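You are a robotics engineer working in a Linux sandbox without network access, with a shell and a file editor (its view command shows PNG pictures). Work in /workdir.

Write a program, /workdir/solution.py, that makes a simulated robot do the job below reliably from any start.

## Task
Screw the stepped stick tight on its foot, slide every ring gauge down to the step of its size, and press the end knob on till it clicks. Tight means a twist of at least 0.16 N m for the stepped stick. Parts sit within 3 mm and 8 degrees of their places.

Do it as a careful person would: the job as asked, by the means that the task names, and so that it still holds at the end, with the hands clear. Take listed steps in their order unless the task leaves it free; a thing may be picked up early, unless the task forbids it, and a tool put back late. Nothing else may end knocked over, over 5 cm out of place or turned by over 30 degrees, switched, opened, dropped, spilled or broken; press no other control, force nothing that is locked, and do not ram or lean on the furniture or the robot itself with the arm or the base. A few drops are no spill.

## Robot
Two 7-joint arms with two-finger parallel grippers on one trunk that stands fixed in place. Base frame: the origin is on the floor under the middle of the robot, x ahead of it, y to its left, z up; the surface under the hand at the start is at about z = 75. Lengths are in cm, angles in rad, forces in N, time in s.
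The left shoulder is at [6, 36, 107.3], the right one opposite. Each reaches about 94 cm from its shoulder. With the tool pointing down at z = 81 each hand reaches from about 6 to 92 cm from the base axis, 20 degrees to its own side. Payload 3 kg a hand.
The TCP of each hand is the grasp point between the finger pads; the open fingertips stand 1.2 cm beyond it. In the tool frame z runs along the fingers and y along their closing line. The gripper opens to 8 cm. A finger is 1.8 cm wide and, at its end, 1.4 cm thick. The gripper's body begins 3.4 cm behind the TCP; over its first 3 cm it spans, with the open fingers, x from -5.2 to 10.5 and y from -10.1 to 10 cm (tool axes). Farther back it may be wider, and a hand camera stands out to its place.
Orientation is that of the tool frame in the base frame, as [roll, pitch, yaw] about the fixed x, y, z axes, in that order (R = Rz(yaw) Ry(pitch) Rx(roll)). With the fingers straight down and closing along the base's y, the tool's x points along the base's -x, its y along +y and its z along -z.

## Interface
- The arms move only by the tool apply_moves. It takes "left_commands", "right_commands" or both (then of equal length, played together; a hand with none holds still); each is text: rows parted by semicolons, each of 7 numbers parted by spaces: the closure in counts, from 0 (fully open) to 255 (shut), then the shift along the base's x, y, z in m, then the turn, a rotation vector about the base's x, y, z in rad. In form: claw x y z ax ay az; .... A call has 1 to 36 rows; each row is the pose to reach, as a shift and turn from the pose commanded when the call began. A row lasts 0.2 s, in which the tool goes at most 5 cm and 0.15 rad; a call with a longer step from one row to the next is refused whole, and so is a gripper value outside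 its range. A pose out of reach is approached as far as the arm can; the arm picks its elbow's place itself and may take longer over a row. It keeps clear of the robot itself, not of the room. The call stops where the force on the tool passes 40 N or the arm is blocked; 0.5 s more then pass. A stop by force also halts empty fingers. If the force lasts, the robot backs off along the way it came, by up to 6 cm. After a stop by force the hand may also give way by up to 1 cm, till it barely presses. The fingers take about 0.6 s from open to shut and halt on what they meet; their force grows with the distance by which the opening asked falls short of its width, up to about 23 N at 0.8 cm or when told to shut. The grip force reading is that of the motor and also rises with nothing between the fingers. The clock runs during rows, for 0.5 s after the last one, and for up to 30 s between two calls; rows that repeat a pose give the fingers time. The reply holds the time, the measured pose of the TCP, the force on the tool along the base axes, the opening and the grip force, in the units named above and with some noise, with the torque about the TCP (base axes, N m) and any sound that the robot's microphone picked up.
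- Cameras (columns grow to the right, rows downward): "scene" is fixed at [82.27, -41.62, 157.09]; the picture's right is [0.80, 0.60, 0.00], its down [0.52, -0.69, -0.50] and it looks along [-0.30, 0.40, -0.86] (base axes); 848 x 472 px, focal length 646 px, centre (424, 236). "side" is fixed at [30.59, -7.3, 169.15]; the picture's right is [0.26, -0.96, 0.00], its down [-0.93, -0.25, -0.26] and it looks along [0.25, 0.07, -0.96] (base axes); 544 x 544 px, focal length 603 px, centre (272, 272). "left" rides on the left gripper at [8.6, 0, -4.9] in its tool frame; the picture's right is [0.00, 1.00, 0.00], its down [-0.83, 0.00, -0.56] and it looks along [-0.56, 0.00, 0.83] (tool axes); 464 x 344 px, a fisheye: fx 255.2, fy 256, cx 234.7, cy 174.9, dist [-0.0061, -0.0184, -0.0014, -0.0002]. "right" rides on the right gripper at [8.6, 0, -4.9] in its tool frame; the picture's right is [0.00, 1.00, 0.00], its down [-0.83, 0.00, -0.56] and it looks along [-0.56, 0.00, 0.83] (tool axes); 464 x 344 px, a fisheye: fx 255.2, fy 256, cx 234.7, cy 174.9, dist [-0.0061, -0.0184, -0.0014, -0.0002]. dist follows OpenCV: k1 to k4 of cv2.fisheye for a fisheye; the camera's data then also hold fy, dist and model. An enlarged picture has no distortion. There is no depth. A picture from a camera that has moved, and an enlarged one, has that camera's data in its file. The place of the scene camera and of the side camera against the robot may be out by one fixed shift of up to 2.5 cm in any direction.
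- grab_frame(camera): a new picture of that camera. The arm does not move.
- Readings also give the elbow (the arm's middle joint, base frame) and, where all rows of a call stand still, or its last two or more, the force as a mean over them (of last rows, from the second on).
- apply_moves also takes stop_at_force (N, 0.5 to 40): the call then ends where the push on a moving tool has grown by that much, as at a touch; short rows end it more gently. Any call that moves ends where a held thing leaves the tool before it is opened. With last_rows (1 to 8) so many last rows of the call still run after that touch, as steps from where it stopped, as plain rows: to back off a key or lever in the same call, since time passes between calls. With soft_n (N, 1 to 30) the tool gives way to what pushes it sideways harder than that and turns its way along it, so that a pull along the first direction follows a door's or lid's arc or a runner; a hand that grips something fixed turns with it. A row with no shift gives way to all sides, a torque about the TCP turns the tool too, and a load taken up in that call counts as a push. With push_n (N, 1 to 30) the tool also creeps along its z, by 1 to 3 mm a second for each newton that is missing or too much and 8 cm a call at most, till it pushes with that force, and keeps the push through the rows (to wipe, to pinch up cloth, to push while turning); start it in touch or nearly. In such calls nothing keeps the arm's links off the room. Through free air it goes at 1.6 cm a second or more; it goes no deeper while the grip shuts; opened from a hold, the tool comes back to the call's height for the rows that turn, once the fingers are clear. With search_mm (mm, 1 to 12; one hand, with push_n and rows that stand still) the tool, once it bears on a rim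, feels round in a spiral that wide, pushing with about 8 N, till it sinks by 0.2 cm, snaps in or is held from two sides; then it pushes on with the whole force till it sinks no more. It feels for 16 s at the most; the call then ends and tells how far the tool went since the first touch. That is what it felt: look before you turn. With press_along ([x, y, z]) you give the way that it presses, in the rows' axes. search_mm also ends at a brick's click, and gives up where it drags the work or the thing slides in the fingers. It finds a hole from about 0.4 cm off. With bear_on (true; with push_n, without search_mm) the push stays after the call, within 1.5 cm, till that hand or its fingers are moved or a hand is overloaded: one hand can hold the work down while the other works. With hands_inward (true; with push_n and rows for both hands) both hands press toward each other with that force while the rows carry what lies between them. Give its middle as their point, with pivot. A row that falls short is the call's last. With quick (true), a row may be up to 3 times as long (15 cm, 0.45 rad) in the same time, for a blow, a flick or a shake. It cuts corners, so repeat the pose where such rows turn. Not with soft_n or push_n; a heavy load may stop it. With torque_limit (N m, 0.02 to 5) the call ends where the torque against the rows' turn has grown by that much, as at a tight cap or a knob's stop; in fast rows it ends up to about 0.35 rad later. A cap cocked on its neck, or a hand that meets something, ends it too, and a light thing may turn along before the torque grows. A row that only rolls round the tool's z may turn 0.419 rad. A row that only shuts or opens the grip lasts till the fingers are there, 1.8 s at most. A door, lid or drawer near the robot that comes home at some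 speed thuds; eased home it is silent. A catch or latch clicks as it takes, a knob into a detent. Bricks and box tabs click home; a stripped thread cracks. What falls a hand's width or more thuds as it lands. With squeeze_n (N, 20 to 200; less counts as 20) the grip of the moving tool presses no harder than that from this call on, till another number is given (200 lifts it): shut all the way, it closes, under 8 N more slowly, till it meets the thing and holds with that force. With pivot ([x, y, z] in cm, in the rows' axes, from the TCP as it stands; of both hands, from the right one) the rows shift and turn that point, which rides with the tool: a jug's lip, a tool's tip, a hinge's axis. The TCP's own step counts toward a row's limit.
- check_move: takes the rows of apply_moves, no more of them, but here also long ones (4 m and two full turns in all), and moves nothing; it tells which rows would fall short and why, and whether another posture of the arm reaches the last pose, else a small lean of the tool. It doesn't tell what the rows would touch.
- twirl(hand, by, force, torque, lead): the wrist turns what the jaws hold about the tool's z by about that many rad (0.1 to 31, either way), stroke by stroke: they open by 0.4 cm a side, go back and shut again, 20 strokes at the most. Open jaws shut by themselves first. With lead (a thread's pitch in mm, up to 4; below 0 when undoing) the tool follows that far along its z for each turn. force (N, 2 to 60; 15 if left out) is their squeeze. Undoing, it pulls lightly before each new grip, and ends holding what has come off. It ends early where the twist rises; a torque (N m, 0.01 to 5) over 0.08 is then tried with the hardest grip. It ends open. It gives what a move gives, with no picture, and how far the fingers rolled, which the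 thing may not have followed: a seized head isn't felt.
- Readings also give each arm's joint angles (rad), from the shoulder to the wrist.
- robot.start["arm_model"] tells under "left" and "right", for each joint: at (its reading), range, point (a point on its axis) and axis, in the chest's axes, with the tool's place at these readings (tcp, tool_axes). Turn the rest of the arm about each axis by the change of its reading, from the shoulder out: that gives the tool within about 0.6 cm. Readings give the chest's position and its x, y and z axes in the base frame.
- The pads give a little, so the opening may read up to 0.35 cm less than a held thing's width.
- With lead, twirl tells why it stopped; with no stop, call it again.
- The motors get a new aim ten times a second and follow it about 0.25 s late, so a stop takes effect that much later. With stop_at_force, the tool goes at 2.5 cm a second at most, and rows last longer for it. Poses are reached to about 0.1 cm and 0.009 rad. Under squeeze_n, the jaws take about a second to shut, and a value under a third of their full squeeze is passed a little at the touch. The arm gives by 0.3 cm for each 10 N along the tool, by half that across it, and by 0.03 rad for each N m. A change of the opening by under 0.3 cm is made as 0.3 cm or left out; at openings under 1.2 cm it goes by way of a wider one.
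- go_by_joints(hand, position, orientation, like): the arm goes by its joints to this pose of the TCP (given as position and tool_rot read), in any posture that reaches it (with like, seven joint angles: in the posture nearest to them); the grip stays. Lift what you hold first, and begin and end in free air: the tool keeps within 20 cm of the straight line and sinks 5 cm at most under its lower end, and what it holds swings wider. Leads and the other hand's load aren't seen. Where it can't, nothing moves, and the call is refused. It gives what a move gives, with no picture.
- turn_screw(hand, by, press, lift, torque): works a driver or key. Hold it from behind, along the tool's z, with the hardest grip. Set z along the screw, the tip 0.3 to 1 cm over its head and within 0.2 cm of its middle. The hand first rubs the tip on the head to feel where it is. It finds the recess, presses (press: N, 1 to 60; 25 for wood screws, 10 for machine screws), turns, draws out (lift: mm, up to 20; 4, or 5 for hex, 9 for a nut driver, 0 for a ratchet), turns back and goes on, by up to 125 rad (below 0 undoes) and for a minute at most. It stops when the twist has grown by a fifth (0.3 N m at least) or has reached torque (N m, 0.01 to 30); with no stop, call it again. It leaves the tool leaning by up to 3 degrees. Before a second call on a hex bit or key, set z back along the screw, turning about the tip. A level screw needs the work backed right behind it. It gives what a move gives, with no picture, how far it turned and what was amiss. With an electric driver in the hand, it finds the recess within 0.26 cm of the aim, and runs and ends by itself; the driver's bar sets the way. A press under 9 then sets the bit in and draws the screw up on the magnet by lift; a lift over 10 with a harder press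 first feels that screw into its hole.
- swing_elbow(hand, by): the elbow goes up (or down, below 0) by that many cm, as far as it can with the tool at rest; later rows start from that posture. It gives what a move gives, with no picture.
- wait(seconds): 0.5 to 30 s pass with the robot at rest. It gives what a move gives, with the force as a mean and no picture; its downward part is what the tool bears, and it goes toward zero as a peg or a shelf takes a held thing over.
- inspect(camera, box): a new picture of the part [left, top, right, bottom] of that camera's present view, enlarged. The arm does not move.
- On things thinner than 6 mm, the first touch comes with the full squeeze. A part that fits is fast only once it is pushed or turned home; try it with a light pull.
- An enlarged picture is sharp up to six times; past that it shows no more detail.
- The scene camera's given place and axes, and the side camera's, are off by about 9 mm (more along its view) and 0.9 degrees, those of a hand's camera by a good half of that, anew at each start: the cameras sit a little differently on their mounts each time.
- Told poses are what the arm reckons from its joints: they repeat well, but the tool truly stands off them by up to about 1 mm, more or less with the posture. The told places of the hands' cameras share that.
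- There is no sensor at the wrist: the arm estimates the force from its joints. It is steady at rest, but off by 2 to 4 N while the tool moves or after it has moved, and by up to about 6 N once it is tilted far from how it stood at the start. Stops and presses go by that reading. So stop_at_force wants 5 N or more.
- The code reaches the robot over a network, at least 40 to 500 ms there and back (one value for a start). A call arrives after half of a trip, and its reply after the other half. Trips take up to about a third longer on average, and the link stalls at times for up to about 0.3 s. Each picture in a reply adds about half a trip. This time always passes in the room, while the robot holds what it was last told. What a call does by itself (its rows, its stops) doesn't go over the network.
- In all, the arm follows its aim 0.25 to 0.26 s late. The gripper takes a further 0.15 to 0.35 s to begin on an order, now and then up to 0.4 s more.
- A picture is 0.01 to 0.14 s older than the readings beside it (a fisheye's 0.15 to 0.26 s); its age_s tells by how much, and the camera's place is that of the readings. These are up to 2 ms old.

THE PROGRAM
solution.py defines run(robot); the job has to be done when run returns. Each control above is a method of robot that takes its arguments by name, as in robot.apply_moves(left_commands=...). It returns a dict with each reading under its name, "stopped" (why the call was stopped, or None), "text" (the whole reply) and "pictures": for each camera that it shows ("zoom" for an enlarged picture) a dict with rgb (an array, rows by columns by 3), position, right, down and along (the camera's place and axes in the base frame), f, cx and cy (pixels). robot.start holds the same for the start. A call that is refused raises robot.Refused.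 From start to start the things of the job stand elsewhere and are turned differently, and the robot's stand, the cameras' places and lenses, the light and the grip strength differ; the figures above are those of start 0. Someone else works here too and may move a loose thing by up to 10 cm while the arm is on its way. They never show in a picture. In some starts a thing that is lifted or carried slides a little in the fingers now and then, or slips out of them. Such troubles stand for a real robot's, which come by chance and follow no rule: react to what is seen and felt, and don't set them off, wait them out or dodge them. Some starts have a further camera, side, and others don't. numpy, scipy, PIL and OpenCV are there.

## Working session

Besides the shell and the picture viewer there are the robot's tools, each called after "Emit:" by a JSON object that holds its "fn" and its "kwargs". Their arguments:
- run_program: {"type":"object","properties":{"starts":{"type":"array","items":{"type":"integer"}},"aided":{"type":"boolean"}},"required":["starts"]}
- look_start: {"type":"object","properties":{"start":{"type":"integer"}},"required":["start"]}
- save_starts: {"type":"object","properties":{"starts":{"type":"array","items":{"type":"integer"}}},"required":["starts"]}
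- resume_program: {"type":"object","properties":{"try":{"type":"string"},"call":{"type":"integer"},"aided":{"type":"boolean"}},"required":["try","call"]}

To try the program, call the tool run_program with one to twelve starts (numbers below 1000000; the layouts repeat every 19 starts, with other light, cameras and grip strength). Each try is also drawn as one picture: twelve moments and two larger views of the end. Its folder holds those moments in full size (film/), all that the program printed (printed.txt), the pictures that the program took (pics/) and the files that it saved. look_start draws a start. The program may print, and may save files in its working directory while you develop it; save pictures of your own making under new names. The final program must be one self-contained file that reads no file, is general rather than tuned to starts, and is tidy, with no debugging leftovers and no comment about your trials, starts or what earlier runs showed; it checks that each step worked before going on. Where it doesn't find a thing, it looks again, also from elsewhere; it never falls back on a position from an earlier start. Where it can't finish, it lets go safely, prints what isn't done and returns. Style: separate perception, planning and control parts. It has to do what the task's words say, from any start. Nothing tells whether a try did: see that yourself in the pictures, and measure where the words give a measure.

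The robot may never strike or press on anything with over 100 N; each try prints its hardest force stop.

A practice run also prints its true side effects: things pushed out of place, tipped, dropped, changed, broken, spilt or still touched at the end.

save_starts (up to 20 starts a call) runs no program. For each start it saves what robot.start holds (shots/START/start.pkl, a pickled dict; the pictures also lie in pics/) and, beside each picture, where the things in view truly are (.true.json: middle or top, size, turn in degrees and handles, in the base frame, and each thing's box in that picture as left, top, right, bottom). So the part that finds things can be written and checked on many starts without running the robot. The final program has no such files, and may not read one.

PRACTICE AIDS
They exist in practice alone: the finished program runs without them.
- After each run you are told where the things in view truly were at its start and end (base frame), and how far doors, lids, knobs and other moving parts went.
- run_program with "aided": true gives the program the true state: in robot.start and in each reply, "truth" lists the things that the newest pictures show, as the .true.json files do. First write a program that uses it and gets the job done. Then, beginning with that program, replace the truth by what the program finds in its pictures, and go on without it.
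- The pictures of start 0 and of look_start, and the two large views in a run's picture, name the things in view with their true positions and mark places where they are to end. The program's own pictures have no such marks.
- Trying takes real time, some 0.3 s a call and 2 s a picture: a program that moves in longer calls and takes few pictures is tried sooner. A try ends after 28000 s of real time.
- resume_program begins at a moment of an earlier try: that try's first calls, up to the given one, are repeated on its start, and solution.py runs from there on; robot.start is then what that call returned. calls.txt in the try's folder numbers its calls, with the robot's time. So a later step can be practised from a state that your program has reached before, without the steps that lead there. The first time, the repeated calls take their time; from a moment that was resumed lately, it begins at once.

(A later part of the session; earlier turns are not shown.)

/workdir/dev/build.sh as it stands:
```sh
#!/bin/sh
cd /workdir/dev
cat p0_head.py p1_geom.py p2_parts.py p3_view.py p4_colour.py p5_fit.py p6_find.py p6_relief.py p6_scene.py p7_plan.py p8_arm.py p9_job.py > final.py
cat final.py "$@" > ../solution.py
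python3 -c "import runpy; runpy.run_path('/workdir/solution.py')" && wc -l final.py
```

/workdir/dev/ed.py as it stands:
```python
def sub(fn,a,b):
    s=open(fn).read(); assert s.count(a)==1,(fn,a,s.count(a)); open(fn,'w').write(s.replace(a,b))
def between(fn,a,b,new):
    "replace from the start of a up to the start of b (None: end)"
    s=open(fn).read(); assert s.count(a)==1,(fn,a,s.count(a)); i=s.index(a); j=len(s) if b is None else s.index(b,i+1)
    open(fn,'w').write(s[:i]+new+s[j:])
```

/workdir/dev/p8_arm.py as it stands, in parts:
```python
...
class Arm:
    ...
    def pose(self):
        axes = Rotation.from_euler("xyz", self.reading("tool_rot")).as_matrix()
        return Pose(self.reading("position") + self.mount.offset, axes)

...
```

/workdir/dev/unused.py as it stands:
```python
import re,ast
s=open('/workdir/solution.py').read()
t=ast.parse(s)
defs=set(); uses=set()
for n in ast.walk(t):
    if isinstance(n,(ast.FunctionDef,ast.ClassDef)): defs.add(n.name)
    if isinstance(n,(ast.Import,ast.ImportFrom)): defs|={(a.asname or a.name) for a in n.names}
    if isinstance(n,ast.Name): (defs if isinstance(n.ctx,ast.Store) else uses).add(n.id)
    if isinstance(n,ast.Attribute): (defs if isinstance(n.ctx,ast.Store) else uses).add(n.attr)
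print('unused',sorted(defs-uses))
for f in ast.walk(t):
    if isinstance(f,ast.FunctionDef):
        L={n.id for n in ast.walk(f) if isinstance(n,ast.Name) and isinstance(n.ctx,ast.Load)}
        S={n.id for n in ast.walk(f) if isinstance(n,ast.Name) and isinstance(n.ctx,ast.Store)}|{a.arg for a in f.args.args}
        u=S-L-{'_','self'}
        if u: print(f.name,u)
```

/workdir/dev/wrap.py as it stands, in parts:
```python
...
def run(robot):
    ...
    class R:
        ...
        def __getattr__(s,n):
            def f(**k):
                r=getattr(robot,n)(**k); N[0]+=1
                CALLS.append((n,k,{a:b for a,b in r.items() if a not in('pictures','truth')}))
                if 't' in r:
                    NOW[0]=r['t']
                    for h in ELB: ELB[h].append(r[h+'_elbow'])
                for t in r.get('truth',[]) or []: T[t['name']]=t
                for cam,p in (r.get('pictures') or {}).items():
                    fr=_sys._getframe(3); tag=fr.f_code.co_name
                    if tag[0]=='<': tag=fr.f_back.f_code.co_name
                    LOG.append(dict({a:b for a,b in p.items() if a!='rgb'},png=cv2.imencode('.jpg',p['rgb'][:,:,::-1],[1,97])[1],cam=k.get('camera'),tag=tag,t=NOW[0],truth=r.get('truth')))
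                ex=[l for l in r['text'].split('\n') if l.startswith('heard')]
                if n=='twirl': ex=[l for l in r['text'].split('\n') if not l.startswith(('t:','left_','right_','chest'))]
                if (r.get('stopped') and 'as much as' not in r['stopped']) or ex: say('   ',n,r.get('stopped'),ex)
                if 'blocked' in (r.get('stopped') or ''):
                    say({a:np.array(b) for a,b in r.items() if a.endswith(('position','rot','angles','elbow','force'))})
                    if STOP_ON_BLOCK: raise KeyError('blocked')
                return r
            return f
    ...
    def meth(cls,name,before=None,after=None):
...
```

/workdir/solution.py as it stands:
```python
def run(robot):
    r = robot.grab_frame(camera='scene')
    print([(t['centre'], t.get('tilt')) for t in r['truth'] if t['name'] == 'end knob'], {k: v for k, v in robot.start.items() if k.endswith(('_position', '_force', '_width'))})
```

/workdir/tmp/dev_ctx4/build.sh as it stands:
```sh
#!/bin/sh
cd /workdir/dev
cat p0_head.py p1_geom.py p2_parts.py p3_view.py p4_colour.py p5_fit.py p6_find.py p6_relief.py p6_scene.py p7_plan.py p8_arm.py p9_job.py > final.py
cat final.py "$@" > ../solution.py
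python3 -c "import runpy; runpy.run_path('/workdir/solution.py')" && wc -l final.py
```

```bash
cd /workdir/dev; grep -n -A14 "tighten_collar" ../runs/045_start570005/trace.txt | cut -c1-170 | head -50; grep -n -A3 "twirl" ../runs/04[6-9]*/trace.txt ../runs/050*/trace.txt | grep -E "twirl|stick_on" | cut -d: -f2- | cut -c1-200 | head -48
```

```text
19:  335 #146 tighten_collar 
20-Setback: the fingers shut to 4.1 cm instead of 3.0 to 3.7 cm.
21-  360 #155 recover 
22-  366 #158 survey 
23-  374 #162    stick_on_foot p60 0.01187880804063468
24-  410 #208    read_scene p93 foot [65.46 -8.45 75.  ] blue [57.1  2.8 75.4] 0; oran [ 72.5 -40.5  75.4] 0; gree [63.7  1.  75.4] 0; purp [ 52.1 -16.5  76. ] 32; yell [
25-  410 #208 screw_stick 
26-  439 #212    stick_on_foot p94 0.04670836438370429
27:  439 #212 tighten_collar 
28-Setback: the fingers shut to 4.1 cm instead of 3.0 to 3.7 cm.
29-  471 #224 recover 
30-  476 #227 survey 
31-  485 #231    stick_on_foot p96 0.013462878349130847
32-  523 #277    read_scene p128 foot [65.46 -8.45 75.  ] blue [57.1  2.8 75.4] 0; oran [ 72.5 -40.5  75.4] 0; gree [63.7  0.9 75.4] 0; purp [ 52.1 -16.5  76. ] 31; yell 
33-  523 #277 screw_stick 
34-  557 #282    stick_on_foot p129 0.06430294242855439
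35:  557 #282 tighten_collar 
36-  616 #308    has_turned p132 (np.False_, 0.97)
37-  616 #308 slide_on_ring blue ring gauge
38-  623 #312    find_again p133 blue r 0.78 moved[-0.02  0.01  0.  ] tilt 0.0 err[-0.01  0.08  0.05] tilt 0/0
39-  628 #315    take left h60 t38 c1.8 w2.79 z76.63
40-  636 #320    find_in_hand p134 blue r 0.78 moved[-0.17  0.09 -0.11] tilt 1.0 err[-0.11  0.09 -0.09] tilt 1/0
41-  636 #320    axis_as_seen p134 [-0.02 -0.03  0.  ]
42-  644 #322      down 11.86 of 11.85  F [2.3 0.6 2.2] over 1.47
43-  654 #327    find_on_stick p135 blue r 0.51 over -0.08 err[-0.06  0.05 -0.14] tilt 4/0
44-  654 #327 slide_on_ring orange ring gauge
45-  670 #334    find_again p136 orange 0.83 moved[-0.01 -0.    0.  ] tilt 0.0 err[-0.02  0.07  0.05] tilt 0/0
46-  676 #337    take right h-40 t38 c1.5 w2.64 z76.55
47-  683 #342    find_in_hand p137 orange 0.70 moved[-0.08 -0.02 -0.09] tilt 1.5 err[-0.07  0.04 -0.06] tilt 2/1
48-  683 #342    axis_as_seen p137 [-0.   -0.02  0.  ]
49-  690 #344      down 11.51 of 11.55  F [0.  1.1 2.4] over 0.12
22:  294 #151     twirl None ['fingers rolled: 16.441', 'strokes: 7']
23:  353 #152     twirl the twist at the wrist rose to the torque asked for ['fingers rolled: 12.252', 'strokes: 7', 'stopped: the twist at the wrist rose to the torque asked for']
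../runs/046_start570008/trace.txt-24-  360 #157    stick_on_foot p57 0.014070987216527442
14:  319 #132     twirl None ['fingers rolled: 17.157', 'strokes: 7']
15:  365 #133     twirl the twist at the wrist rose to the torque asked for ['fingers rolled: 7.749', 'strokes: 5', 'stopped: the twist at the wrist rose to the torque asked for']
../runs/046_start760005/trace.txt-16-  373 #138    stick_on_foot p55 0.04439218505169151
24:  313 #167     twirl None ['fingers rolled: 15.568', 'strokes: 7']
25:  370 #168     twirl it turns too hard, or the strokes slip, at about 0.17 N m ['fingers rolled: 9.006', 'strokes: 7', 'stopped: it turns too hard, or the strokes slip, at about 0.17 N m']
../runs/046_start760006/trace.txt-26-  376 #173    stick_on_foot p60 -0.031023642471836865
34:  406 #185     twirl None ['fingers rolled: 16.912', 'strokes: 7']
35:  466 #186     twirl None ['fingers rolled: 16.912', 'strokes: 6']
../runs/046_start760010/trace.txt-36-  478 #191    stick_on_foot p62 0.005927331051879037
36:  463 #273     twirl None ['fingers rolled: 16.284', 'strokes: 7']
37:  510 #274     twirl the twist at the wrist rose to the torque asked for ['fingers rolled: 8.447', 'strokes: 6', 'stopped: the twist at the wrist rose to the torque asked for']
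../runs/047_start570011/trace.txt-38-  515 #279    stick_on_foot p132 0.01637882061757523
21:  325 #149     twirl None ['fingers rolled: 16.86', 'strokes: 7']
22:  385 #150     twirl None ['fingers rolled: 16.86', 'strokes: 6']
../runs/047_start570013/trace.txt-23-  396 #155    stick_on_foot p57 0.05684157296559533
28:  330 #164     twirl None ['fingers rolled: 17.453', 'strokes: 7']
29:  399 #165     twirl None ['fingers rolled: 17.453', 'strokes: 7']
../runs/047_start570014/trace.txt-30-  406 #170    stick_on_foot p61 0.029106859937627405
33:  466 #293     twirl None ['fingers rolled: 16.825', 'strokes: 7']
34:  540 #294     twirl None ['fingers rolled: 13.387', 'strokes: 9']
../runs/049_start2108/trace.txt-35-  548 #299    stick_on_foot p136 0.024222477716435264
21:  285 #149     twirl None ['fingers rolled: 15.027', 'strokes: 7']
22:  352 #150     twirl it turns too hard, or the strokes slip, at about 0.17 N m ['fingers rolled: 12.811', 'strokes: 7', 'stopped: it turns too hard, or the strokes slip, at about 0.17 N m']
../runs/049_start2200/trace.txt-23-  358 #155    stick_on_foot p54 0.062035325013667375
21:  306 #150     twirl None ['fingers rolled: 17.226', 'strokes: 7']
22:  377 #151     twirl None ['fingers rolled: 16.179', 'strokes: 7']
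../runs/049_start2276/trace.txt-23-  387 #156    stick_on_foot p54 0.0060409755124908315
23:  297 #151     twirl None ['fingers rolled: 15.708', 'strokes: 8']
24:  368 #152     twirl None ['fingers rolled: 14.242', 'strokes: 7']
../runs/049_start570018/trace.txt-25-  376 #157    stick_on_foot p56 0.007965364095781524
39:  333 #175     twirl None ['fingers rolled: 16.546', 'strokes: 7']
40:  396 #176     twirl None ['fingers rolled: 15.01', 'strokes: 8']
../runs/050_start2108/trace.txt-41-  408 #182    stick_on_foot p58 0.04450839582833055
27:  311 #161     twirl None ['fingers rolled: 16.581', 'strokes: 7']
28:  373 #162     twirl None ['fingers rolled: 11.694', 'strokes: 8']
../runs/050_start570018/trace.txt-29-  384 #168    stick_on_foot p55 0.015924376145505903
```

```bash
cd /workdir/dev; printf '\nKNOB_PRESS = 10\n' > weak.py; python3 - <<'E'
from ed import *
sub('wrap.py',"    if STOP_ON_BLOCK:\n        fin=","    meth(Arm,'press_down',after=lambda s,r,f:(s.pose.p,s.heard_click))\n    if STOP_ON_BLOCK:\n        fin=")
E
./build.sh wrap.py weak.py
```

```text
2327 final.py
```

Emit:
{"fn": "run_program", "kwargs": {"starts": [133014,133016,133017,133018], "aided": true}}

```text
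start 133014: the program ran to its end; ended at 945 s after 406 calls; force stops 0; side effects: none; picture: runs/061_start133014/film.png
truly, at the start (base frame, cm): blue ring gauge middle [60.0, -15.1, 75.4], turned -137.0 degrees; orange ring gauge middle [73.8, 8.1, 75.4], turned 38.0 degrees; green ring gauge middle [64.4, -6.5, 75.4], turned -60.0 degrees; purple ring gauge middle [80.0, -21.3, 76.4], turned -50.0 degrees; yellow ring gauge middle [67.7, -12.4, 76.0], turned 78.0 degrees; red ring gauge middle [65.7, 8.4, 75.4], turned 36.0 degrees; teal ring gauge middle [61.8, -0.4, 75.4], turned -94.0 degrees; stepped stick middle [79.5, 4.6, 76.7], turned -20.0 degrees; end knob middle [89.0, 10.7, 75.9], turned -109.0 degrees; stick board middle [73.5, 18.5, 76.0], turned -90.0 degrees; gauge board middle [76.4, -20.5, 75.8], turned -94.0 degrees; crucible carriage middle [65.0, 38.0, 75.9], turned -93.0 degrees; crucible middle [74.6, 38.3, 76.8], turned -80.0 degrees; flask cradle middle [65.0, 46.5, 76.3], turned -86.0 degrees; plaster flask middle [74.5, 47.0, 78.3], turned -90.0 degrees
truly, at the end (base frame, cm): blue ring gauge middle [75.5, 1.5, 78.9], turned 173.0 degrees; orange ring gauge middle [75.5, 1.5, 80.4], turned 1.0 degrees; green ring gauge middle [75.5, 1.5, 82.0], turned -32.0 degrees; purple ring gauge middle [75.5, 1.5, 83.6], turned -23.0 degrees; yellow ring gauge middle [75.5, 1.5, 85.2], turned 89.0 degrees; red ring gauge middle [75.5, 1.5, 86.8], turned 6.0 degrees; teal ring gauge middle [75.5, 1.5, 88.4], turned -63.0 degrees; stepped stick middle [75.5, 1.5, 83.6], turned -79.0 degrees; end knob middle [75.5, 1.5, 90.6], turned -108.0 degrees
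Done: the stick is tight, and the rings and the knob are on.

start 133016: the program ran to its end; ended at 1175 s after 595 calls; force stops 0; side effects: none; picture: runs/061_start133016/film.png
truly, at the start (base frame, cm): blue ring gauge middle [51.5, -3.6, 75.4], turned -159.0 degrees; orange ring gauge middle [76.0, 14.6, 75.4], turned 71.0 degrees; green ring gauge middle [75.3, 4.1, 75.4], turned 173.0 degrees; purple ring gauge middle [68.6, 10.9, 75.9], turned -81.0 degrees; yellow ring gauge middle [77.0, 19.5, 75.4], turned 48.0 degrees; red ring gauge middle [42.8, -11.5, 75.4], turned 117.0 degrees; teal ring gauge middle [61.5, 4.6, 76.2], turned -12.0 degrees; stepped stick middle [50.0, 11.0, 76.2], turned 138.0 degrees; end knob middle [62.2, 15.0, 75.9], turned 171.0 degrees; crucible middle [64.6, 43.3, 76.8], turned -80.0 degrees; crucible carriage middle [55.0, 43.0, 75.9], turned -93.0 degrees; plaster flask middle [64.5, 52.0, 78.3], turned -90.0 degrees; flask cradle middle [55.0, 51.5, 76.3], turned -86.0 degrees; flask chock middle [64.5, 52.0, 76.2], turned -90.0 degrees; stick board middle [63.5, 23.5, 76.0], turned -90.0 degrees; gauge board middle [63.5, -10.5, 75.8], turned -90.0 degrees
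truly, at the end (base frame, cm): blue ring gauge middle [65.5, 6.5, 78.9], turned -139.0 degrees; orange ring gauge middle [65.5, 6.5, 80.4], turned 46.0 degrees; green ring gauge middle [65.5, 6.5, 82.0], turned 174.0 degrees; purple ring gauge middle [65.5, 6.5, 83.6], turned 136.0 degrees; yellow ring gauge middle [65.5, 6.5, 85.2], turned 102.0 degrees; red ring gauge middle [65.5, 6.5, 86.8], turned 148.0 degrees; teal ring gauge middle [65.5, 6.5, 88.4], turned -42.0 degrees; stepped stick middle [65.5, 6.5, 83.6], turned -9.0 degrees; end knob middle [65.5, 6.5, 90.6], turned 171.0 degrees; crucible carriage middle [55.0, 43.0, 75.9], turned -93.0 degrees
Setback: the left arm was stopped: stopped in row 12 (left hand): the held thing left the tool; the commanded 
Setback: the left arm was stopped: stopped in row 25 (left hand): the held thing left the tool; the commanded 
Setback: the yellow ring gauge is not where it was.
Done: the stick is tight, and the rings and the knob are on.

start 133017: the program ran to its end; ended at 787 s after 369 calls; force stops 0; side effects: none; picture: runs/061_start133017/film.png
truly, at the start (base frame, cm): blue ring gauge middle [78.2, -17.7, 76.4], turned -89.0 degrees; orange ring gauge middle [79.1, -7.8, 75.4], turned 74.0 degrees; green ring gauge middle [71.6, -12.9, 76.1], turned 97.0 degrees; purple ring gauge middle [61.9, -29.0, 76.1], turned 85.0 degrees; yellow ring gauge middle [72.3, -19.3, 76.4], turned 12.0 degrees; red ring gauge middle [64.0, -8.6, 75.4], turned 93.0 degrees; teal ring gauge middle [49.9, -17.7, 75.4], turned -69.0 degrees; stepped stick middle [59.7, 2.0, 76.2], turned 110.0 degrees; end knob middle [79.1, 2.2, 75.9], turned -123.0 degrees; stick board middle [68.5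, 13.5, 76.0], turned -90.0 degrees; crucible middle [69.6, 33.3, 76.8], turned -80.0 degrees; crucible carriage middle [60.0, 33.0, 75.9], turned -93.0 degrees; plaster flask middle [69.5, 42.0, 78.3], turned -90.0 degrees; flask cradle middle [60.0, 41.5, 76.3], turned -86.0 degrees; flask chock middle [69.5, 42.0, 76.2], turned -90.0 degrees; gauge board middle [70.3, -21.5, 75.8], turned -94.0 degrees
truly, at the end (base frame, cm): blue ring gauge middle [70.5, -3.5, 78.9], turned -79.0 degrees; orange ring gauge middle [70.5, -3.5, 80.4], turned 95.0 degrees; green ring gauge middle [70.5, -3.5, 82.0], turned 29.0 degrees; purple ring gauge middle [70.5, -3.5, 83.6], turned -129.0 degrees; yellow ring gauge middle [70.5, -3.5, 85.2], turned 63.0 degrees; red ring gauge middle [70.5, -3.5, 86.8], turned 132.0 degrees; teal ring gauge middle [70.5, -3.5, 88.4], turned -118.0 degrees; stepped stick middle [70.5, -3.5, 83.6], turned 131.0 degrees; end knob middle [70.5, -3.5, 90.6], turned -143.0 degrees
Done: the stick is tight, and the rings and the knob are on.

start 133018: the program ran to its end; ended at 886 s after 371 calls; force stops 0; side effects: none; picture: runs/061_start133018/film.png
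truly, at the start (base frame, cm): blue ring gauge middle [52.9, -27.1, 75.4], turned 31.0 degrees; orange ring gauge middle [79.5, 1.6, 75.4], turned 4.0 degrees; green ring gauge middle [65.3, -16.9, 76.4], turned 29.0 degrees; purple ring gauge middle [59.1, -5.3, 75.4], turned -164.0 degrees; yellow ring gauge middle [75.4, -31.8, 76.4], turned -156.0 degrees; red ring gauge middle [64.6, -0.4, 75.4], turned 105.0 degrees; teal ring gauge middle [72.8, -40.8, 75.4], turned -94.0 degrees; stepped stick middle [74.0, -7.7, 77.2], turned -38.0 degrees; end knob middle [67.6, -5.6, 76.9], turned 27.0 degrees; stick board middle [68.5, 8.5, 76.0], turned -90.0 degrees; crucible carriage middle [60.0, 28.0, 75.9], turned -93.0 degrees; gauge board middle [71.4, -24.1, 75.8], turned -98.0 degrees; crucible middle [69.6, 28.3, 76.8], turned -80.0 degrees
truly, at the end (base frame, cm): blue ring gauge middle [70.5, -8.5, 78.9], turned -27.0 degrees; orange ring gauge middle [70.5, -8.5, 80.4], turned 6.0 degrees; green ring gauge middle [70.5, -8.5, 82.0], turned 49.0 degrees; purple ring gauge middle [70.5, -8.5, 83.6], turned -154.0 degrees; yellow ring gauge middle [70.5, -8.5, 85.2], turned 157.0 degrees; red ring gauge middle [70.5, -8.5, 86.8], turned 119.0 degrees; teal ring gauge middle [70.5, -8.5, 88.4], turned -119.0 degrees; stepped stick middle [70.5, -8.5, 83.6], turned -46.0 degrees; end knob middle [70.5, -8.5, 90.6], turned 29.0 degrees
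Done: the stick is tight, and the rings and the knob are on.
```

```bash
cd /workdir/dev; for r in $(ls ../runs | tail -4); do echo == $r; sed -n '/put_on_knob/,$p' ../runs/$r/trace.txt | cut -c1-190 | tail -14; done
```

```text
== 061_start133014
  892 #381    take left h-20 t38 c2.1 w1.80 z76.54
  899 #386    find_in_hand p90 end kn 0.62 moved[-0.02  0.04 -0.01] tilt 0.2 err[ 0.01  0.03 -0.04] tilt 0/0
  899 #386    axis_as_seen p90 [0.02 0.04 0.  ]
  903 #388      down 0.75 of 0.77  F [-0.6  0.5 -0.6] over 1.27
  908 #389     apply_moves stopped in row 2 (left hand): it sank and bears again, or is held from two sides; the commanded pose is now the measured one []
  908 #389    feel_down ['the left tool went since the first touch: [-0.1, 0.04, 0.02]', 'stopped in row 2 (left hand): it sank and bears again, or is held from two sides; the commanded pose
  918 #394    find_on_stick p91 end kn 0.65 over 0.18 err[ 0.01 -0.01  0.08] tilt 0/0
  918 #394 press_knob 
  929 #398      down 1.95 of 2.80 TOUCH F [0.2 0.6 0.8] 
  932 #399     apply_moves None ['heard: snap']
  934 #400    press_down (array([75.53,  1.52, 97.61]), True)
  939 #404    find_on_stick p92 end kn 0.68 over 0.05 err[ 0.01 -0.01  0.05] tilt 0/0
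Done: the stick is tight, and the rings and the knob are on.
  945 #406 END pics 93 cpu 61 elbow ymax 40 ymin -47 zmin 106
== 061_start133016
 1131 #572 put_on_knob 
 1140 #576    find_again p184 end kn 0.65 moved[-0.02 -0.09  0.  ] tilt 0.0 err[0.04 0.05 0.05] tilt 0/0
 1147 #579    take left h-20 t0 c0.0 w1.78 z76.41
 1153 #584    find_in_hand p185 end kn 0.79 moved[-0.1   0.05 -0.02] tilt 0.4 err[-0.11  0.09 -0.02] tilt 0/0
 1153 #584    axis_as_seen p185 [ 0.01 -0.01  0.  ]
 1156 #586      down 0.72 of 0.74  F [0.  0.1 1.2] over 1.27
 1159 #587     apply_moves stopped in row 2 (left hand): it sank and bears again, or is held from two sides; the commanded pose is now the measured one ['heard: snap']
 1159 #587    feel_down ['the left tool went since the first touch: [-0.1, 0.05, -0.78]', 'stopped in row 2 (left hand): it sank and bears again, or is held from two sides; the commanded pos
 1168 #592    find_on_stick p186 end kn 0.67 over 0.02 err[0.   0.03 0.02] tilt 0/0
Done: the stick is tight, and the rings and the knob are on.
 1175 #595 END pics 187 cpu 117 elbow ymax 40 ymin -40 zmin 113
== 061_start133017
  738 #343 put_on_knob 
  754 #351    find_again p85 end kn 0.79 moved[-0.04 -0.02  0.  ] tilt 0.0 err[-0.02 -0.02  0.05] tilt 0/0
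  761 #354    take left h-0 t12 c0.9 w1.79 z76.44
  767 #359    find_in_hand p86 end kn 0.80 moved[-0.05  0.02 -0.  ] tilt 0.7 err[-0.06  0.06 -0.01] tilt 1/0
  767 #359    axis_as_seen p86 [-0.04  0.    0.  ]
  770 #361      down 0.67 of 0.73  F [ 1.7 -0.5  1.9] over 1.31
  773 #362     apply_moves stopped in row 2 (left hand): it sank and bears again, or is held from two sides; the commanded pose is now the measured one ['heard: snap']
  773 #362    feel_down ['the left tool went since the first touch: [-0.1, 0.03, -0.77]', 'stopped in row 2 (left hand): it sank and bears again, or is held from two sides; the commanded pos
  782 #367    find_on_stick p87 end kn 0.69 over 0.03 err[0.01 0.   0.03] tilt 0/0
Done: the stick is tight, and the rings and the knob are on.
  787 #369 END pics 88 cpu 57 elbow ymax 44 ymin -48 zmin 109
== 061_start133018
  838 #348 put_on_knob 
  847 #352    find_again p82 end kn 0.80 moved[ 0.03 -0.03  0.  ] tilt 0.0 err[-0.08  0.    0.05] tilt 0/0
  854 #355    take right h20 t0 c0.0 w1.78 z76.36
  862 #360    find_in_hand p83 end kn 0.78 moved[-0.15  0.1  -0.01] tilt 0.2 err[-0.2   0.04 -0.01] tilt 0/0
  862 #360    axis_as_seen p83 [-0.03 -0.01  0.  ]
  865 #362      down 0.91 of 0.87  F [ 0.1 -1.8 -0.3] over 1.21
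  869 #363     apply_moves stopped in row 2 (right hand): it sank and bears again, or is held from two sides; the commanded pose is now the measured one ['heard: snap']
  869 #363    feel_down ['the right tool went since the first touch: [-0.17, -0.06, -0.87]', 'stopped in row 2 (right hand): it sank and bears again, or is held from two sides; the commanded
  879 #368    find_on_stick p84 end kn 0.75 over 0.03 err[-0.02  0.06  0.03] tilt 0/0
Done: the stick is tight, and the rings and the knob are on.
  886 #371 END pics 85 cpu 59 elbow ymax 44 ymin -52 zmin 113
```

```bash
cd /workdir/dev; ./build.sh; python3 unused.py; awk 'length>120' ../solution.py | wc -l; cp ../solution.py candidate_B.py; md5sum ../solution.py
```

```text
2327 final.py
unused ['_', '__init__', 'run']
step_strength {'shape'}
groove_strength {'shape'}
0
926f21b6d72d5d1699900fde7524f8b9  ../solution.py
```

Emit:
{"fn": "run_program", "kwargs": {"starts": [266014,266016,266017,266018]}}

```text
start 266014: the program ran to its end; ended at 934 s after 435 calls; force stops 0; side effects: none; picture: runs/062_start266014/film.png
truly, at the start (base frame, cm): blue ring gauge middle [60.0, -15.1, 75.4], turned -137.0 degrees; orange ring gauge middle [73.8, 8.1, 75.4], turned 38.0 degrees; green ring gauge middle [64.4, -6.5, 75.4], turned -60.0 degrees; purple ring gauge middle [80.0, -21.3, 76.4], turned -50.0 degrees; yellow ring gauge middle [67.7, -12.4, 76.0], turned 78.0 degrees; red ring gauge middle [65.7, 8.4, 75.4], turned 36.0 degrees; teal ring gauge middle [61.8, -0.4, 75.4], turned -94.0 degrees; stepped stick middle [79.5, 4.6, 76.7], turned -20.0 degrees; end knob middle [89.0, 10.7, 75.9], turned -109.0 degrees; crucible carriage middle [65.0, 38.0, 75.9], turned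 -93.0 degrees; stick board middle [73.5, 18.5, 76.0], turned -90.0 degrees; crucible middle [74.6, 38.3, 76.8], turned -80.0 degrees; flask cradle middle [65.0, 46.5, 76.3], turned -86.0 degrees; gauge board middle [76.4, -20.5, 75.8], turned -94.0 degrees; plaster flask middle [74.5, 47.0, 78.3], turned -90.0 degrees; flask chock middle [74.5, 47.0, 76.2], turned -90.0 degrees
truly, at the end (base frame, cm): blue ring gauge middle [75.5, 1.5, 78.9], turned 174.0 degrees; orange ring gauge middle [75.5, 1.5, 80.4], turned -1.0 degrees; green ring gauge middle [75.5, 1.5, 82.0], turned -30.0 degrees; purple ring gauge middle [75.5, 1.5, 83.6], turned -19.0 degrees; yellow ring gauge middle [75.5, 1.5, 85.2], turned 87.0 degrees; red ring gauge middle [75.5, 1.5, 86.8], turned 4.0 degrees; teal ring gauge middle [75.5, 1.5, 88.4], turned -123.0 degrees; stepped stick middle [75.5, 1.5, 83.6], turned -31.0 degrees; end knob middle [75.5, 1.5, 90.6], turned -109.0 degrees
Setback: the teal ring gauge is not where it was.
Done: the stick is tight, and the rings and the knob are on.

start 266016: the program ran to its end; ended at 811 s after 403 calls; force stops 0; side effects: none; picture: runs/062_start266016/film.png
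truly, at the start (base frame, cm): blue ring gauge middle [51.5, -3.6, 75.4], turned -159.0 degrees; orange ring gauge middle [76.0, 14.6, 75.4], turned 71.0 degrees; green ring gauge middle [75.3, 4.1, 75.4], turned 173.0 degrees; purple ring gauge middle [68.6, 10.9, 75.9], turned -81.0 degrees; yellow ring gauge middle [77.0, 19.5, 75.4], turned 48.0 degrees; red ring gauge middle [42.8, -11.5, 75.4], turned 117.0 degrees; teal ring gauge middle [61.5, 4.6, 76.2], turned -12.0 degrees; stepped stick middle [50.0, 11.0, 76.2], turned 138.0 degrees; end knob middle [62.2, 15.0, 75.9], turned 171.0 degrees; crucible carriage middle [55.0, 43.0, 75.9], turned -93.0 degrees; gauge board middle [63.5, -10.5, 75.8], turned -90.0 degrees; crucible middle [64.6, 43.3, 76.8], turned -80.0 degrees; stick board middle [63.5, 23.5, 76.0], turned -90.0 degrees; flask cradle middle [55.0, 51.5, 76.3], turned -86.0 degrees; plaster flask middle [64.5, 52.0, 78.3], turned -90.0 degrees; flask chock middle [64.5, 52.0, 76.2], turned -90.0 degrees
truly, at the end (base frame, cm): blue ring gauge middle [65.5, 6.5, 78.9], turned -139.0 degrees; orange ring gauge middle [65.5, 6.5, 80.4], turned 52.0 degrees; green ring gauge middle [65.5, 6.5, 82.0], turned 164.0 degrees; purple ring gauge middle [65.5, 6.5, 83.6], turned -31.0 degrees; yellow ring gauge middle [65.5, 6.5, 85.2], turned 39.0 degrees; red ring gauge middle [65.5, 6.5, 86.8], turned 148.0 degrees; teal ring gauge middle [65.5, 6.5, 88.4], turned -42.0 degrees; stepped stick middle [65.5, 6.5, 83.6], turned -9.0 degrees; end knob middle [65.5, 6.5, 90.6], turned 171.0 degrees; crucible carriage middle [55.0, 43.0, 75.9], turned -93.0 degrees
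Done: the stick is tight, and the rings and the knob are on.

start 266017: the program ran to its end; ended at 810 s after 373 calls; force stops 0; side effects: none; picture: runs/062_start266017/film.png
truly, at the start (base frame, cm): blue ring gauge middle [78.2, -17.7, 76.4], turned -89.0 degrees; orange ring gauge middle [79.1, -7.8, 75.4], turned 74.0 degrees; green ring gauge middle [71.6, -12.9, 76.1], turned 97.0 degrees; purple ring gauge middle [61.9, -29.0, 76.1], turned 85.0 degrees; yellow ring gauge middle [72.3, -19.3, 76.4], turned 12.0 degrees; red ring gauge middle [64.0, -8.6, 75.4], turned 93.0 degrees; teal ring gauge middle [49.9, -17.7, 75.4], turned -69.0 degrees; stepped stick middle [59.7, 2.0, 76.2], turned 110.0 degrees; end knob middle [79.1, 2.2, 75.9], turned -123.0 degrees; stick board middle [68.5, 13.5, 76.0], turned -90.0 degrees; gauge board middle [70.3, -21.5, 75.8], turned -94.0 degrees; crucible carriage middle [60.0, 33.0, 75.9], turned -93.0 degrees; crucible middle [69.6, 33.3, 76.8], turned -80.0 degrees
truly, at the end (base frame, cm): blue ring gauge middle [70.5, -3.5, 78.9], turned -79.0 degrees; orange ring gauge middle [70.5, -3.5, 80.4], turned 106.0 degrees; green ring gauge middle [70.5, -3.5, 82.0], turned 44.0 degrees; purple ring gauge middle [70.5, -3.5, 83.6], turned -161.0 degrees; yellow ring gauge middle [70.5, -3.5, 85.2], turned 63.0 degrees; red ring gauge middle [70.5, -3.5, 86.8], turned 132.0 degrees; teal ring gauge middle [70.5, -3.5, 88.4], turned -121.0 degrees; stepped stick middle [70.5, -3.5, 83.6], turned 133.0 degrees; end knob middle [70.5, -3.5, 90.6], turned -134.0 degrees
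Done: the stick is tight, and the rings and the knob are on.

start 266018: the program ran to its end; ended at 1061 s after 467 calls; force stops 0; side effects: none; picture: runs/062_start266018/film.png
truly, at the start (base frame, cm): blue ring gauge middle [52.9, -27.2, 75.4], turned 31.0 degrees; orange ring gauge middle [79.5, 1.6, 75.4], turned 4.0 degrees; green ring gauge middle [65.3, -16.9, 76.4], turned 29.0 degrees; purple ring gauge middle [59.1, -5.3, 75.4], turned -164.0 degrees; yellow ring gauge middle [75.4, -31.8, 76.4], turned -156.0 degrees; red ring gauge middle [64.6, -0.4, 75.4], turned 105.0 degrees; teal ring gauge middle [72.8, -40.8, 75.4], turned -94.0 degrees; stepped stick middle [74.0, -7.7, 77.2], turned -38.0 degrees; end knob middle [67.6, -5.6, 76.9], turned 27.0 degrees; stick board middle [68.5, 8.5, 76.0], turned -90.0 degrees; crucible carriage middle [60.0, 28.0, 75.9], turned -93.0 degrees; crucible middle [69.6, 28.3, 76.8], turned -80.0 degrees; gauge board middle [71.4, -24.1, 75.8], turned -98.0 degrees; flask cradle middle [60.0, 36.5, 76.3], turned -86.0 degrees; plaster flask middle [69.5, 37.0, 78.3], turned -90.0 degrees; flask chock middle [69.5, 37.0, 76.2], turned -90.0 degrees
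truly, at the end (base frame, cm): blue ring gauge middle [70.5, -8.5, 78.9], turned -151.0 degrees; orange ring gauge middle [70.5, -8.5, 80.4], turned -2.0 degrees; green ring gauge middle [70.5, -8.5, 82.0], turned 49.0 degrees; purple ring gauge middle [70.5, -8.5, 83.6], turned -157.0 degrees; yellow ring gauge middle [70.5, -8.5, 85.2], turned 170.0 degrees; red ring gauge middle [70.5, -8.5, 86.8], turned 150.0 degrees; teal ring gauge middle [70.5, -8.5, 88.4], turned -114.0 degrees; stepped stick middle [70.5, -8.5, 83.6], turned -169.0 degrees; end knob middle [70.5, -8.5, 90.6], turned 28.0 degrees
Setback: the right arm was stopped: stopped in row 16 (right hand): the held thing left the tool; the commanded pose is now the measured one.
Done: the stick is tight, and the rings and the knob are on.
```

Emit:
{"fn": "run_program", "kwargs": {"starts": [266013,266005,266008,266012]}}

```text
start 266013: the program ran to its end; ended at 910 s after 439 calls; force stops 0; side effects: none; picture: runs/063_start266013/film.png
truly, at the start (base frame, cm): blue ring gauge middle [77.0, -5.6, 75.4], turned 173.0 degrees; orange ring gauge middle [70.0, -12.8, 76.4], turned 10.0 degrees; green ring gauge middle [42.9, -0.8, 75.4], turned 46.0 degrees; purple ring gauge middle [74.3, 5.8, 75.4], turned 39.0 degrees; yellow ring gauge middle [58.7, -21.4, 75.4], turned 93.0 degrees; red ring gauge middle [46.7, 9.5, 75.4], turned 70.0 degrees; teal ring gauge middle [47.7, -8.9, 75.4], turned 127.0 degrees; stepped stick middle [76.3, 14.3, 76.2], turned -134.0 degrees; end knob middle [61.8, 18.7, 76.9], turned -155.0 degrees; gauge board middle [65.1, -7.7, 75.8], turned -91.0 degrees; stick board middle [61.1, 21.6, 76.0], turned -102.0 degrees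; crucible middle [64.6, 43.3, 76.8], turned -80.0 degrees; crucible carriage middle [55.0, 43.0, 75.9], turned -93.0 degrees; gauge leaflet middle [91.9, 4.3, 88.3], turned -91.0 degrees
truly, at the end (base frame, cm): blue ring gauge middle [65.5, 6.5, 78.9], turned 134.0 degrees; orange ring gauge middle [65.5, 6.5, 80.4], turned 60.0 degrees; green ring gauge middle [65.5, 6.5, 82.0], turned 76.0 degrees; purple ring gauge middle [65.5, 6.5, 83.6], turned 149.0 degrees; yellow ring gauge middle [65.5, 6.5, 85.2], turned 40.0 degrees; red ring gauge middle [65.5, 6.5, 86.8], turned 48.0 degrees; teal ring gauge middle [65.5, 6.5, 88.4], turned 167.0 degrees; stepped stick middle [65.5, 6.5, 83.6], turned -47.0 degrees; end knob middle [65.5, 6.5, 90.6], turned -164.0 degrees; crucible carriage middle [55.0, 43.0, 75.9], turned -93.0 degrees
Setback: the end knob is not where it was.
Done: the stick is tight, and the rings and the knob are on.

start 266005: the program ran to its end; ended at 811 s after 407 calls; force stops 0; side effects: none; picture: runs/063_start266005/film.png
truly, at the start (base frame, cm): blue ring gauge middle [57.1, 2.7, 75.4], turned -17.0 degrees; orange ring gauge middle [72.5, -40.6, 75.4], turned 87.0 degrees; green ring gauge middle [63.7, 0.9, 75.4], turned -71.0 degrees; purple ring gauge middle [52.2, -16.5, 76.0], turned 53.0 degrees; yellow ring gauge middle [75.1, -4.2, 75.4], turned -142.0 degrees; red ring gauge middle [75.2, -14.4, 75.4], turned -32.0 degrees; teal ring gauge middle [56.9, -9.3, 75.4], turned -115.0 degrees; stepped stick middle [53.5, 17.0, 76.7], turned -44.0 degrees; end knob middle [69.2, -1.7, 75.9], turned -115.0 degrees; gauge board middle [60.4, -24.8, 75.8], turned -89.0 degrees; crucible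 carriage middle [55.0, 28.0, 75.9], turned -93.0 degrees; crucible middle [64.6, 28.3, 76.8], turned -80.0 degrees; flask cradle middle [55.0, 36.5, 76.3], turned -86.0 degrees; stick board middle [61.3, 10.8, 76.0], turned -84.0 degrees; plaster flask middle [64.5, 37.0, 78.3], turned -90.0 degrees; flask chock middle [64.5, 37.0, 76.2], turned -90.0 degrees
truly, at the end (base frame, cm): blue ring gauge middle [65.5, -8.5, 78.9], turned -97.0 degrees; orange ring gauge middle [65.5, -8.5, 80.4], turned 35.0 degrees; green ring gauge middle [65.5, -8.5, 82.0], turned -91.0 degrees; purple ring gauge middle [65.5, -8.5, 83.6], turned -84.0 degrees; yellow ring gauge middle [65.5, -8.5, 85.2], turned -143.0 degrees; red ring gauge middle [65.5, -8.5, 86.8], turned -24.0 degrees; teal ring gauge middle [65.5, -8.5, 88.4], turned -95.0 degrees; stepped stick middle [65.5, -8.5, 83.6], turned -29.0 degrees; end knob middle [65.5, -8.5, 90.6], turned -116.0 degrees; flask cradle middle [55.0, 36.5, 76.3], turned -86.0 degrees
Setback: the fingers shut to 0.0 cm instead of 0.7 to 1.2 cm.
Done: the stick is tight, and the rings and the knob are on.

start 266008: the program ran to its end; ended at 840 s after 415 calls; force stops 1, the hardest at 40 N; side effects: none; picture: runs/063_start266008/film.png
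truly, at the start (base frame, cm): blue ring gauge middle [73.1, -27.4, 75.4], turned 6.0 degrees; orange ring gauge middle [76.0, 0.3, 75.4], turned -138.0 degrees; green ring gauge middle [54.0, -3.2, 75.4], turned -10.0 degrees; purple ring gauge middle [48.9, -27.2, 75.4], turned 62.0 degrees; yellow ring gauge middle [51.5, -9.4, 75.4], turned -133.0 degrees; red ring gauge middle [61.5, -31.3, 75.4], turned -23.0 degrees; teal ring gauge middle [73.4, 14.9, 75.4], turned -24.0 degrees; stepped stick middle [60.3, 16.0, 76.2], turned 49.0 degrees; end knob middle [49.9, 8.9, 76.9], turned 40.0 degrees; gauge board middle [63.5, -15.5, 75.8], turned -90.0 degrees; stick board middle [54.9, 9.5, 76.0], turned -119.0 degrees; crucible carriage middle [55.0, 38.0, 75.9], turned -93.0 degrees; crucible middle [64.6, 38.3, 76.8], turned -80.0 degrees; gauge leaflet middle [89.8, 8.5, 88.3], turned -88.0 degrees; plaster flask middle [64.5, 47.0, 78.3], turned -90.0 degrees; flask cradle middle [55.0, 46.5, 76.3], turned -86.0 degrees
truly, at the end (base frame, cm): blue ring gauge middle [65.5, 1.5, 78.9], turned -44.0 degrees; orange ring gauge middle [65.5, 1.5, 80.4], turned -53.0 degrees; green ring gauge middle [65.5, 1.5, 82.0], turned 9.0 degrees; purple ring gauge middle [65.5, 1.5, 83.6], turned 125.0 degrees; yellow ring gauge middle [65.5, 1.5, 85.2], turned -102.0 degrees; red ring gauge middle [65.5, 1.5, 86.8], turned -62.0 degrees; teal ring gauge middle [65.5, 1.5, 88.4], turned -57.0 degrees; stepped stick middle [65.5, 1.5, 83.6], turned -69.0 degrees; end knob middle [65.5, 1.5, 90.6], turned 21.0 degrees; crucible carriage middle [55.0, 38.0, 75.9], turned -93.0 degrees
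Setback: the purple ring gauge is not where it was.
Done: the stick is tight, and the rings and the knob are on.

start 266012: the program ran to its end; ended at 941 s after 395 calls; force stops 0; side effects: none; picture: runs/063_start266012/film.png
truly, at the start (base frame, cm): blue ring gauge middle [66.5, 6.3, 76.1], turned 175.0 degrees; orange ring gauge middle [50.0, 3.4, 75.4], turned 65.0 degrees; green ring gauge middle [59.2, 9.4, 75.4], turned 53.0 degrees; purple ring gauge middle [75.6, 0.2, 75.4], turned -164.0 degrees; yellow ring gauge middle [75.6, 6.7, 75.4], turned -48.0 degrees; red ring gauge middle [78.3, -13.9, 76.0], turned -149.0 degrees; teal ring gauge middle [47.2, -11.8, 75.4], turned -96.0 degrees; stepped stick middle [58.5, -9.0, 76.2], turned 39.0 degrees; end knob middle [52.7, 17.4, 75.9], turned 46.0 degrees; gauge board middle [68.7, -20.2, 75.8], turned -99.0 degrees; stick board middle [63.5, 18.5, 76.0], turned -90.0 degrees; crucible carriage middle [55.0, 38.0, 75.9], turned -93.0 degrees; crucible middle [64.6, 38.3, 76.8], turned -80.0 degrees; flask cradle middle [55.0, 46.5, 76.3], turned -86.0 degrees; plaster flask middle [64.5, 47.0, 78.3], turned -90.0 degrees; flask chock middle [64.5, 47.0, 76.2], turned -90.0 degrees
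truly, at the end (base frame, cm): blue ring gauge middle [65.5, 1.5, 78.9], turned 144.0 degrees; orange ring gauge middle [65.5, 1.5, 80.4], turned 55.0 degrees; green ring gauge middle [65.5, 1.5, 82.0], turned 33.0 degrees; purple ring gauge middle [65.5, 1.5, 83.6], turned -164.0 degrees; yellow ring gauge middle [65.5, 1.5, 85.2], turned -53.0 degrees; red ring gauge middle [65.5, 1.5, 86.8], turned -141.0 degrees; teal ring gauge middle [65.5, 1.5, 88.4], turned -56.0 degrees; stepped stick middle [65.5, 1.5, 83.6], turned -169.0 degrees; end knob middle [65.5, 1.5, 90.6], turned 46.0 degrees; crucible carriage middle [55.0, 38.0, 75.9], turned -93.0 degrees
Done: the stick is tight, and the rings and the knob are on.
```

```bash
cd /workdir/runs; awk 'NF>4' 063_start266008/calls.txt | head; tail -32 063_start266008/calls.txt | tr '\n' ';'; echo; grep -n twirl 063_start266008/calls.txt; sed -n '95,135p' 063_start266005/calls.txt | tr '\n' ';'
```

```text
384 785.2 s wait;385 785.3 s inspect;386 786.4 s apply_moves;387 788.8 s apply_moves;388 790.2 s apply_moves;389 790.3 s check_move;390 796.7 s apply_moves;391 798.1 s apply_moves;392 798.1 s inspect;393 799.2 s check_move;394 804.4 s apply_moves;395 805.7 s apply_moves;396 805.8 s inspect;397 808.1 s apply_moves;398 810.9 s apply_moves;399 812.5 s apply_moves;400 813.9 s apply_moves;401 814.0 s check_move;402 817.8 s apply_moves;403 818.9 s wait;404 818.9 s inspect;405 820.2 s apply_moves;406 821.4 s apply_moves;407 825.2 s apply_moves;408 826.6 s apply_moves;409 826.7 s check_move;410 832.5 s apply_moves;411 834.1 s apply_moves;412 834.1 s inspect;413 834.3 s check_move;414 838.9 s apply_moves;415 840.1 s go_by_joints;
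149:149 283.7 s twirl
150:150 323.6 s twirl
95 97.0 s inspect;96 97.3 s check_move;97 104.7 s apply_moves;98 105.7 s wait;99 105.8 s inspect;100 105.9 s check_move;101 108.4 s apply_moves;102 109.5 s wait;103 109.5 s inspect;104 132.2 s check_move;105 136.0 s apply_moves;106 137.9 s apply_moves;107 137.9 s inspect;108 140.2 s apply_moves;109 142.9 s apply_moves;110 144.5 s apply_moves;111 145.6 s wait;112 147.1 s apply_moves;113 149.8 s apply_moves;114 149.9 s check_move;115 152.7 s apply_moves;116 154.2 s apply_moves;117 154.3 s inspect;118 154.4 s check_move;119 160.6 s apply_moves;120 162.7 s apply_moves;121 162.8 s inspect;122 162.8 s inspect;123 162.9 s inspect;124 163.0 s inspect;125 163.1 s inspect;126 164.1 s inspect;127 164.1 s inspect;128 164.2 s inspect;129 164.3 s inspect;130 164.3 s inspect;131 164.4 s inspect;132 164.5 s inspect;133 164.6 s inspect;134 164.7 s inspect;135 164.7 s inspect;
```

View /workdir/runs/063_start266008/film.png

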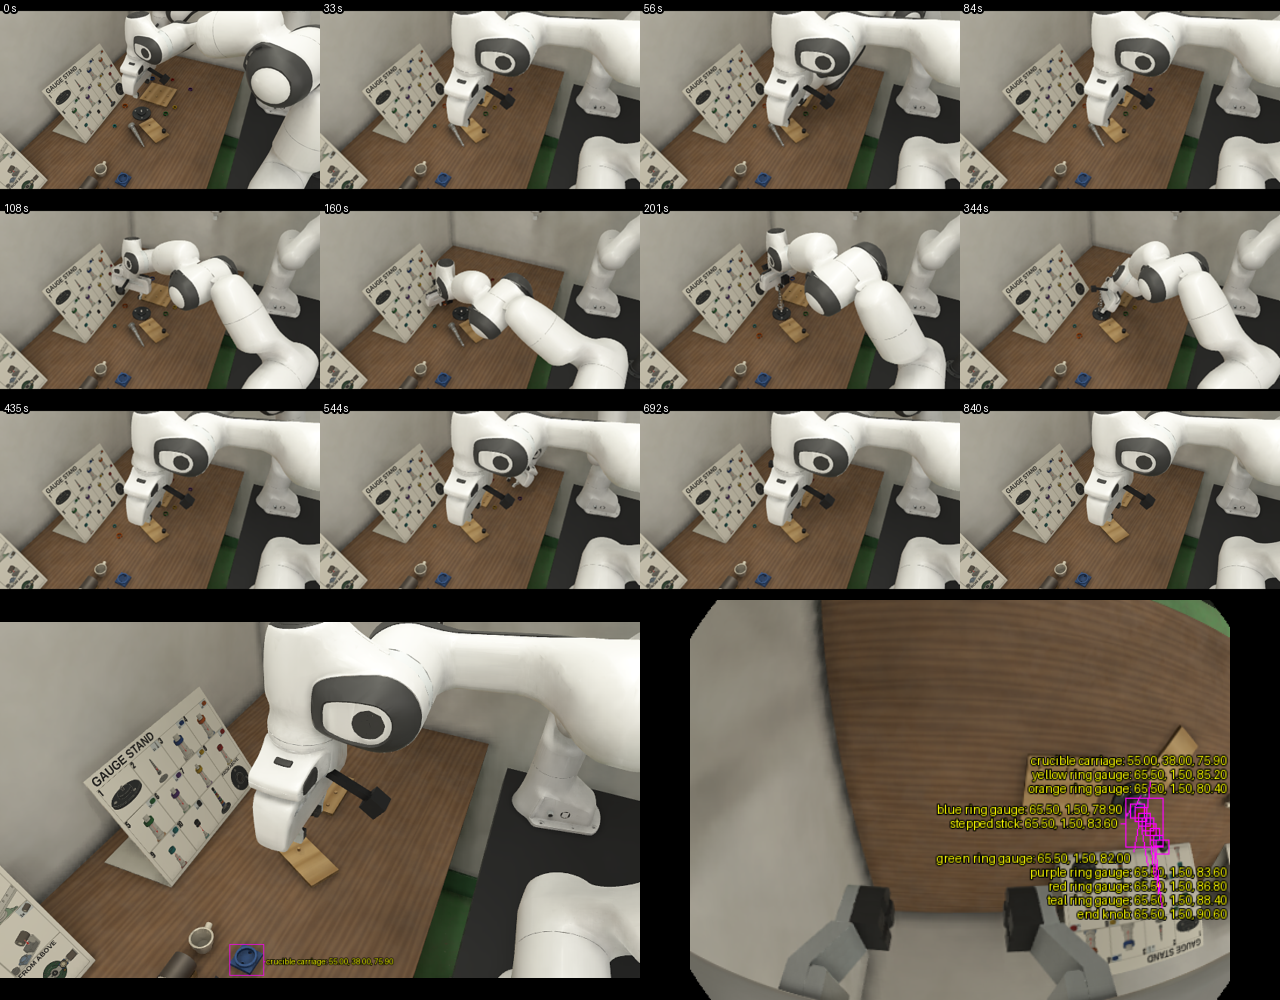

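```bash
cd /workdir/dev; cat > ../solution.py <<'E'
def run(robot):
    print([l for l in robot.start['text'].split('\n') if not l.startswith(('chest', 'left_joint', 'right_joint', 'left_elbow', 'right_elbow','left joints','right joints'))][:24])
E
```

```text
(no output)
```

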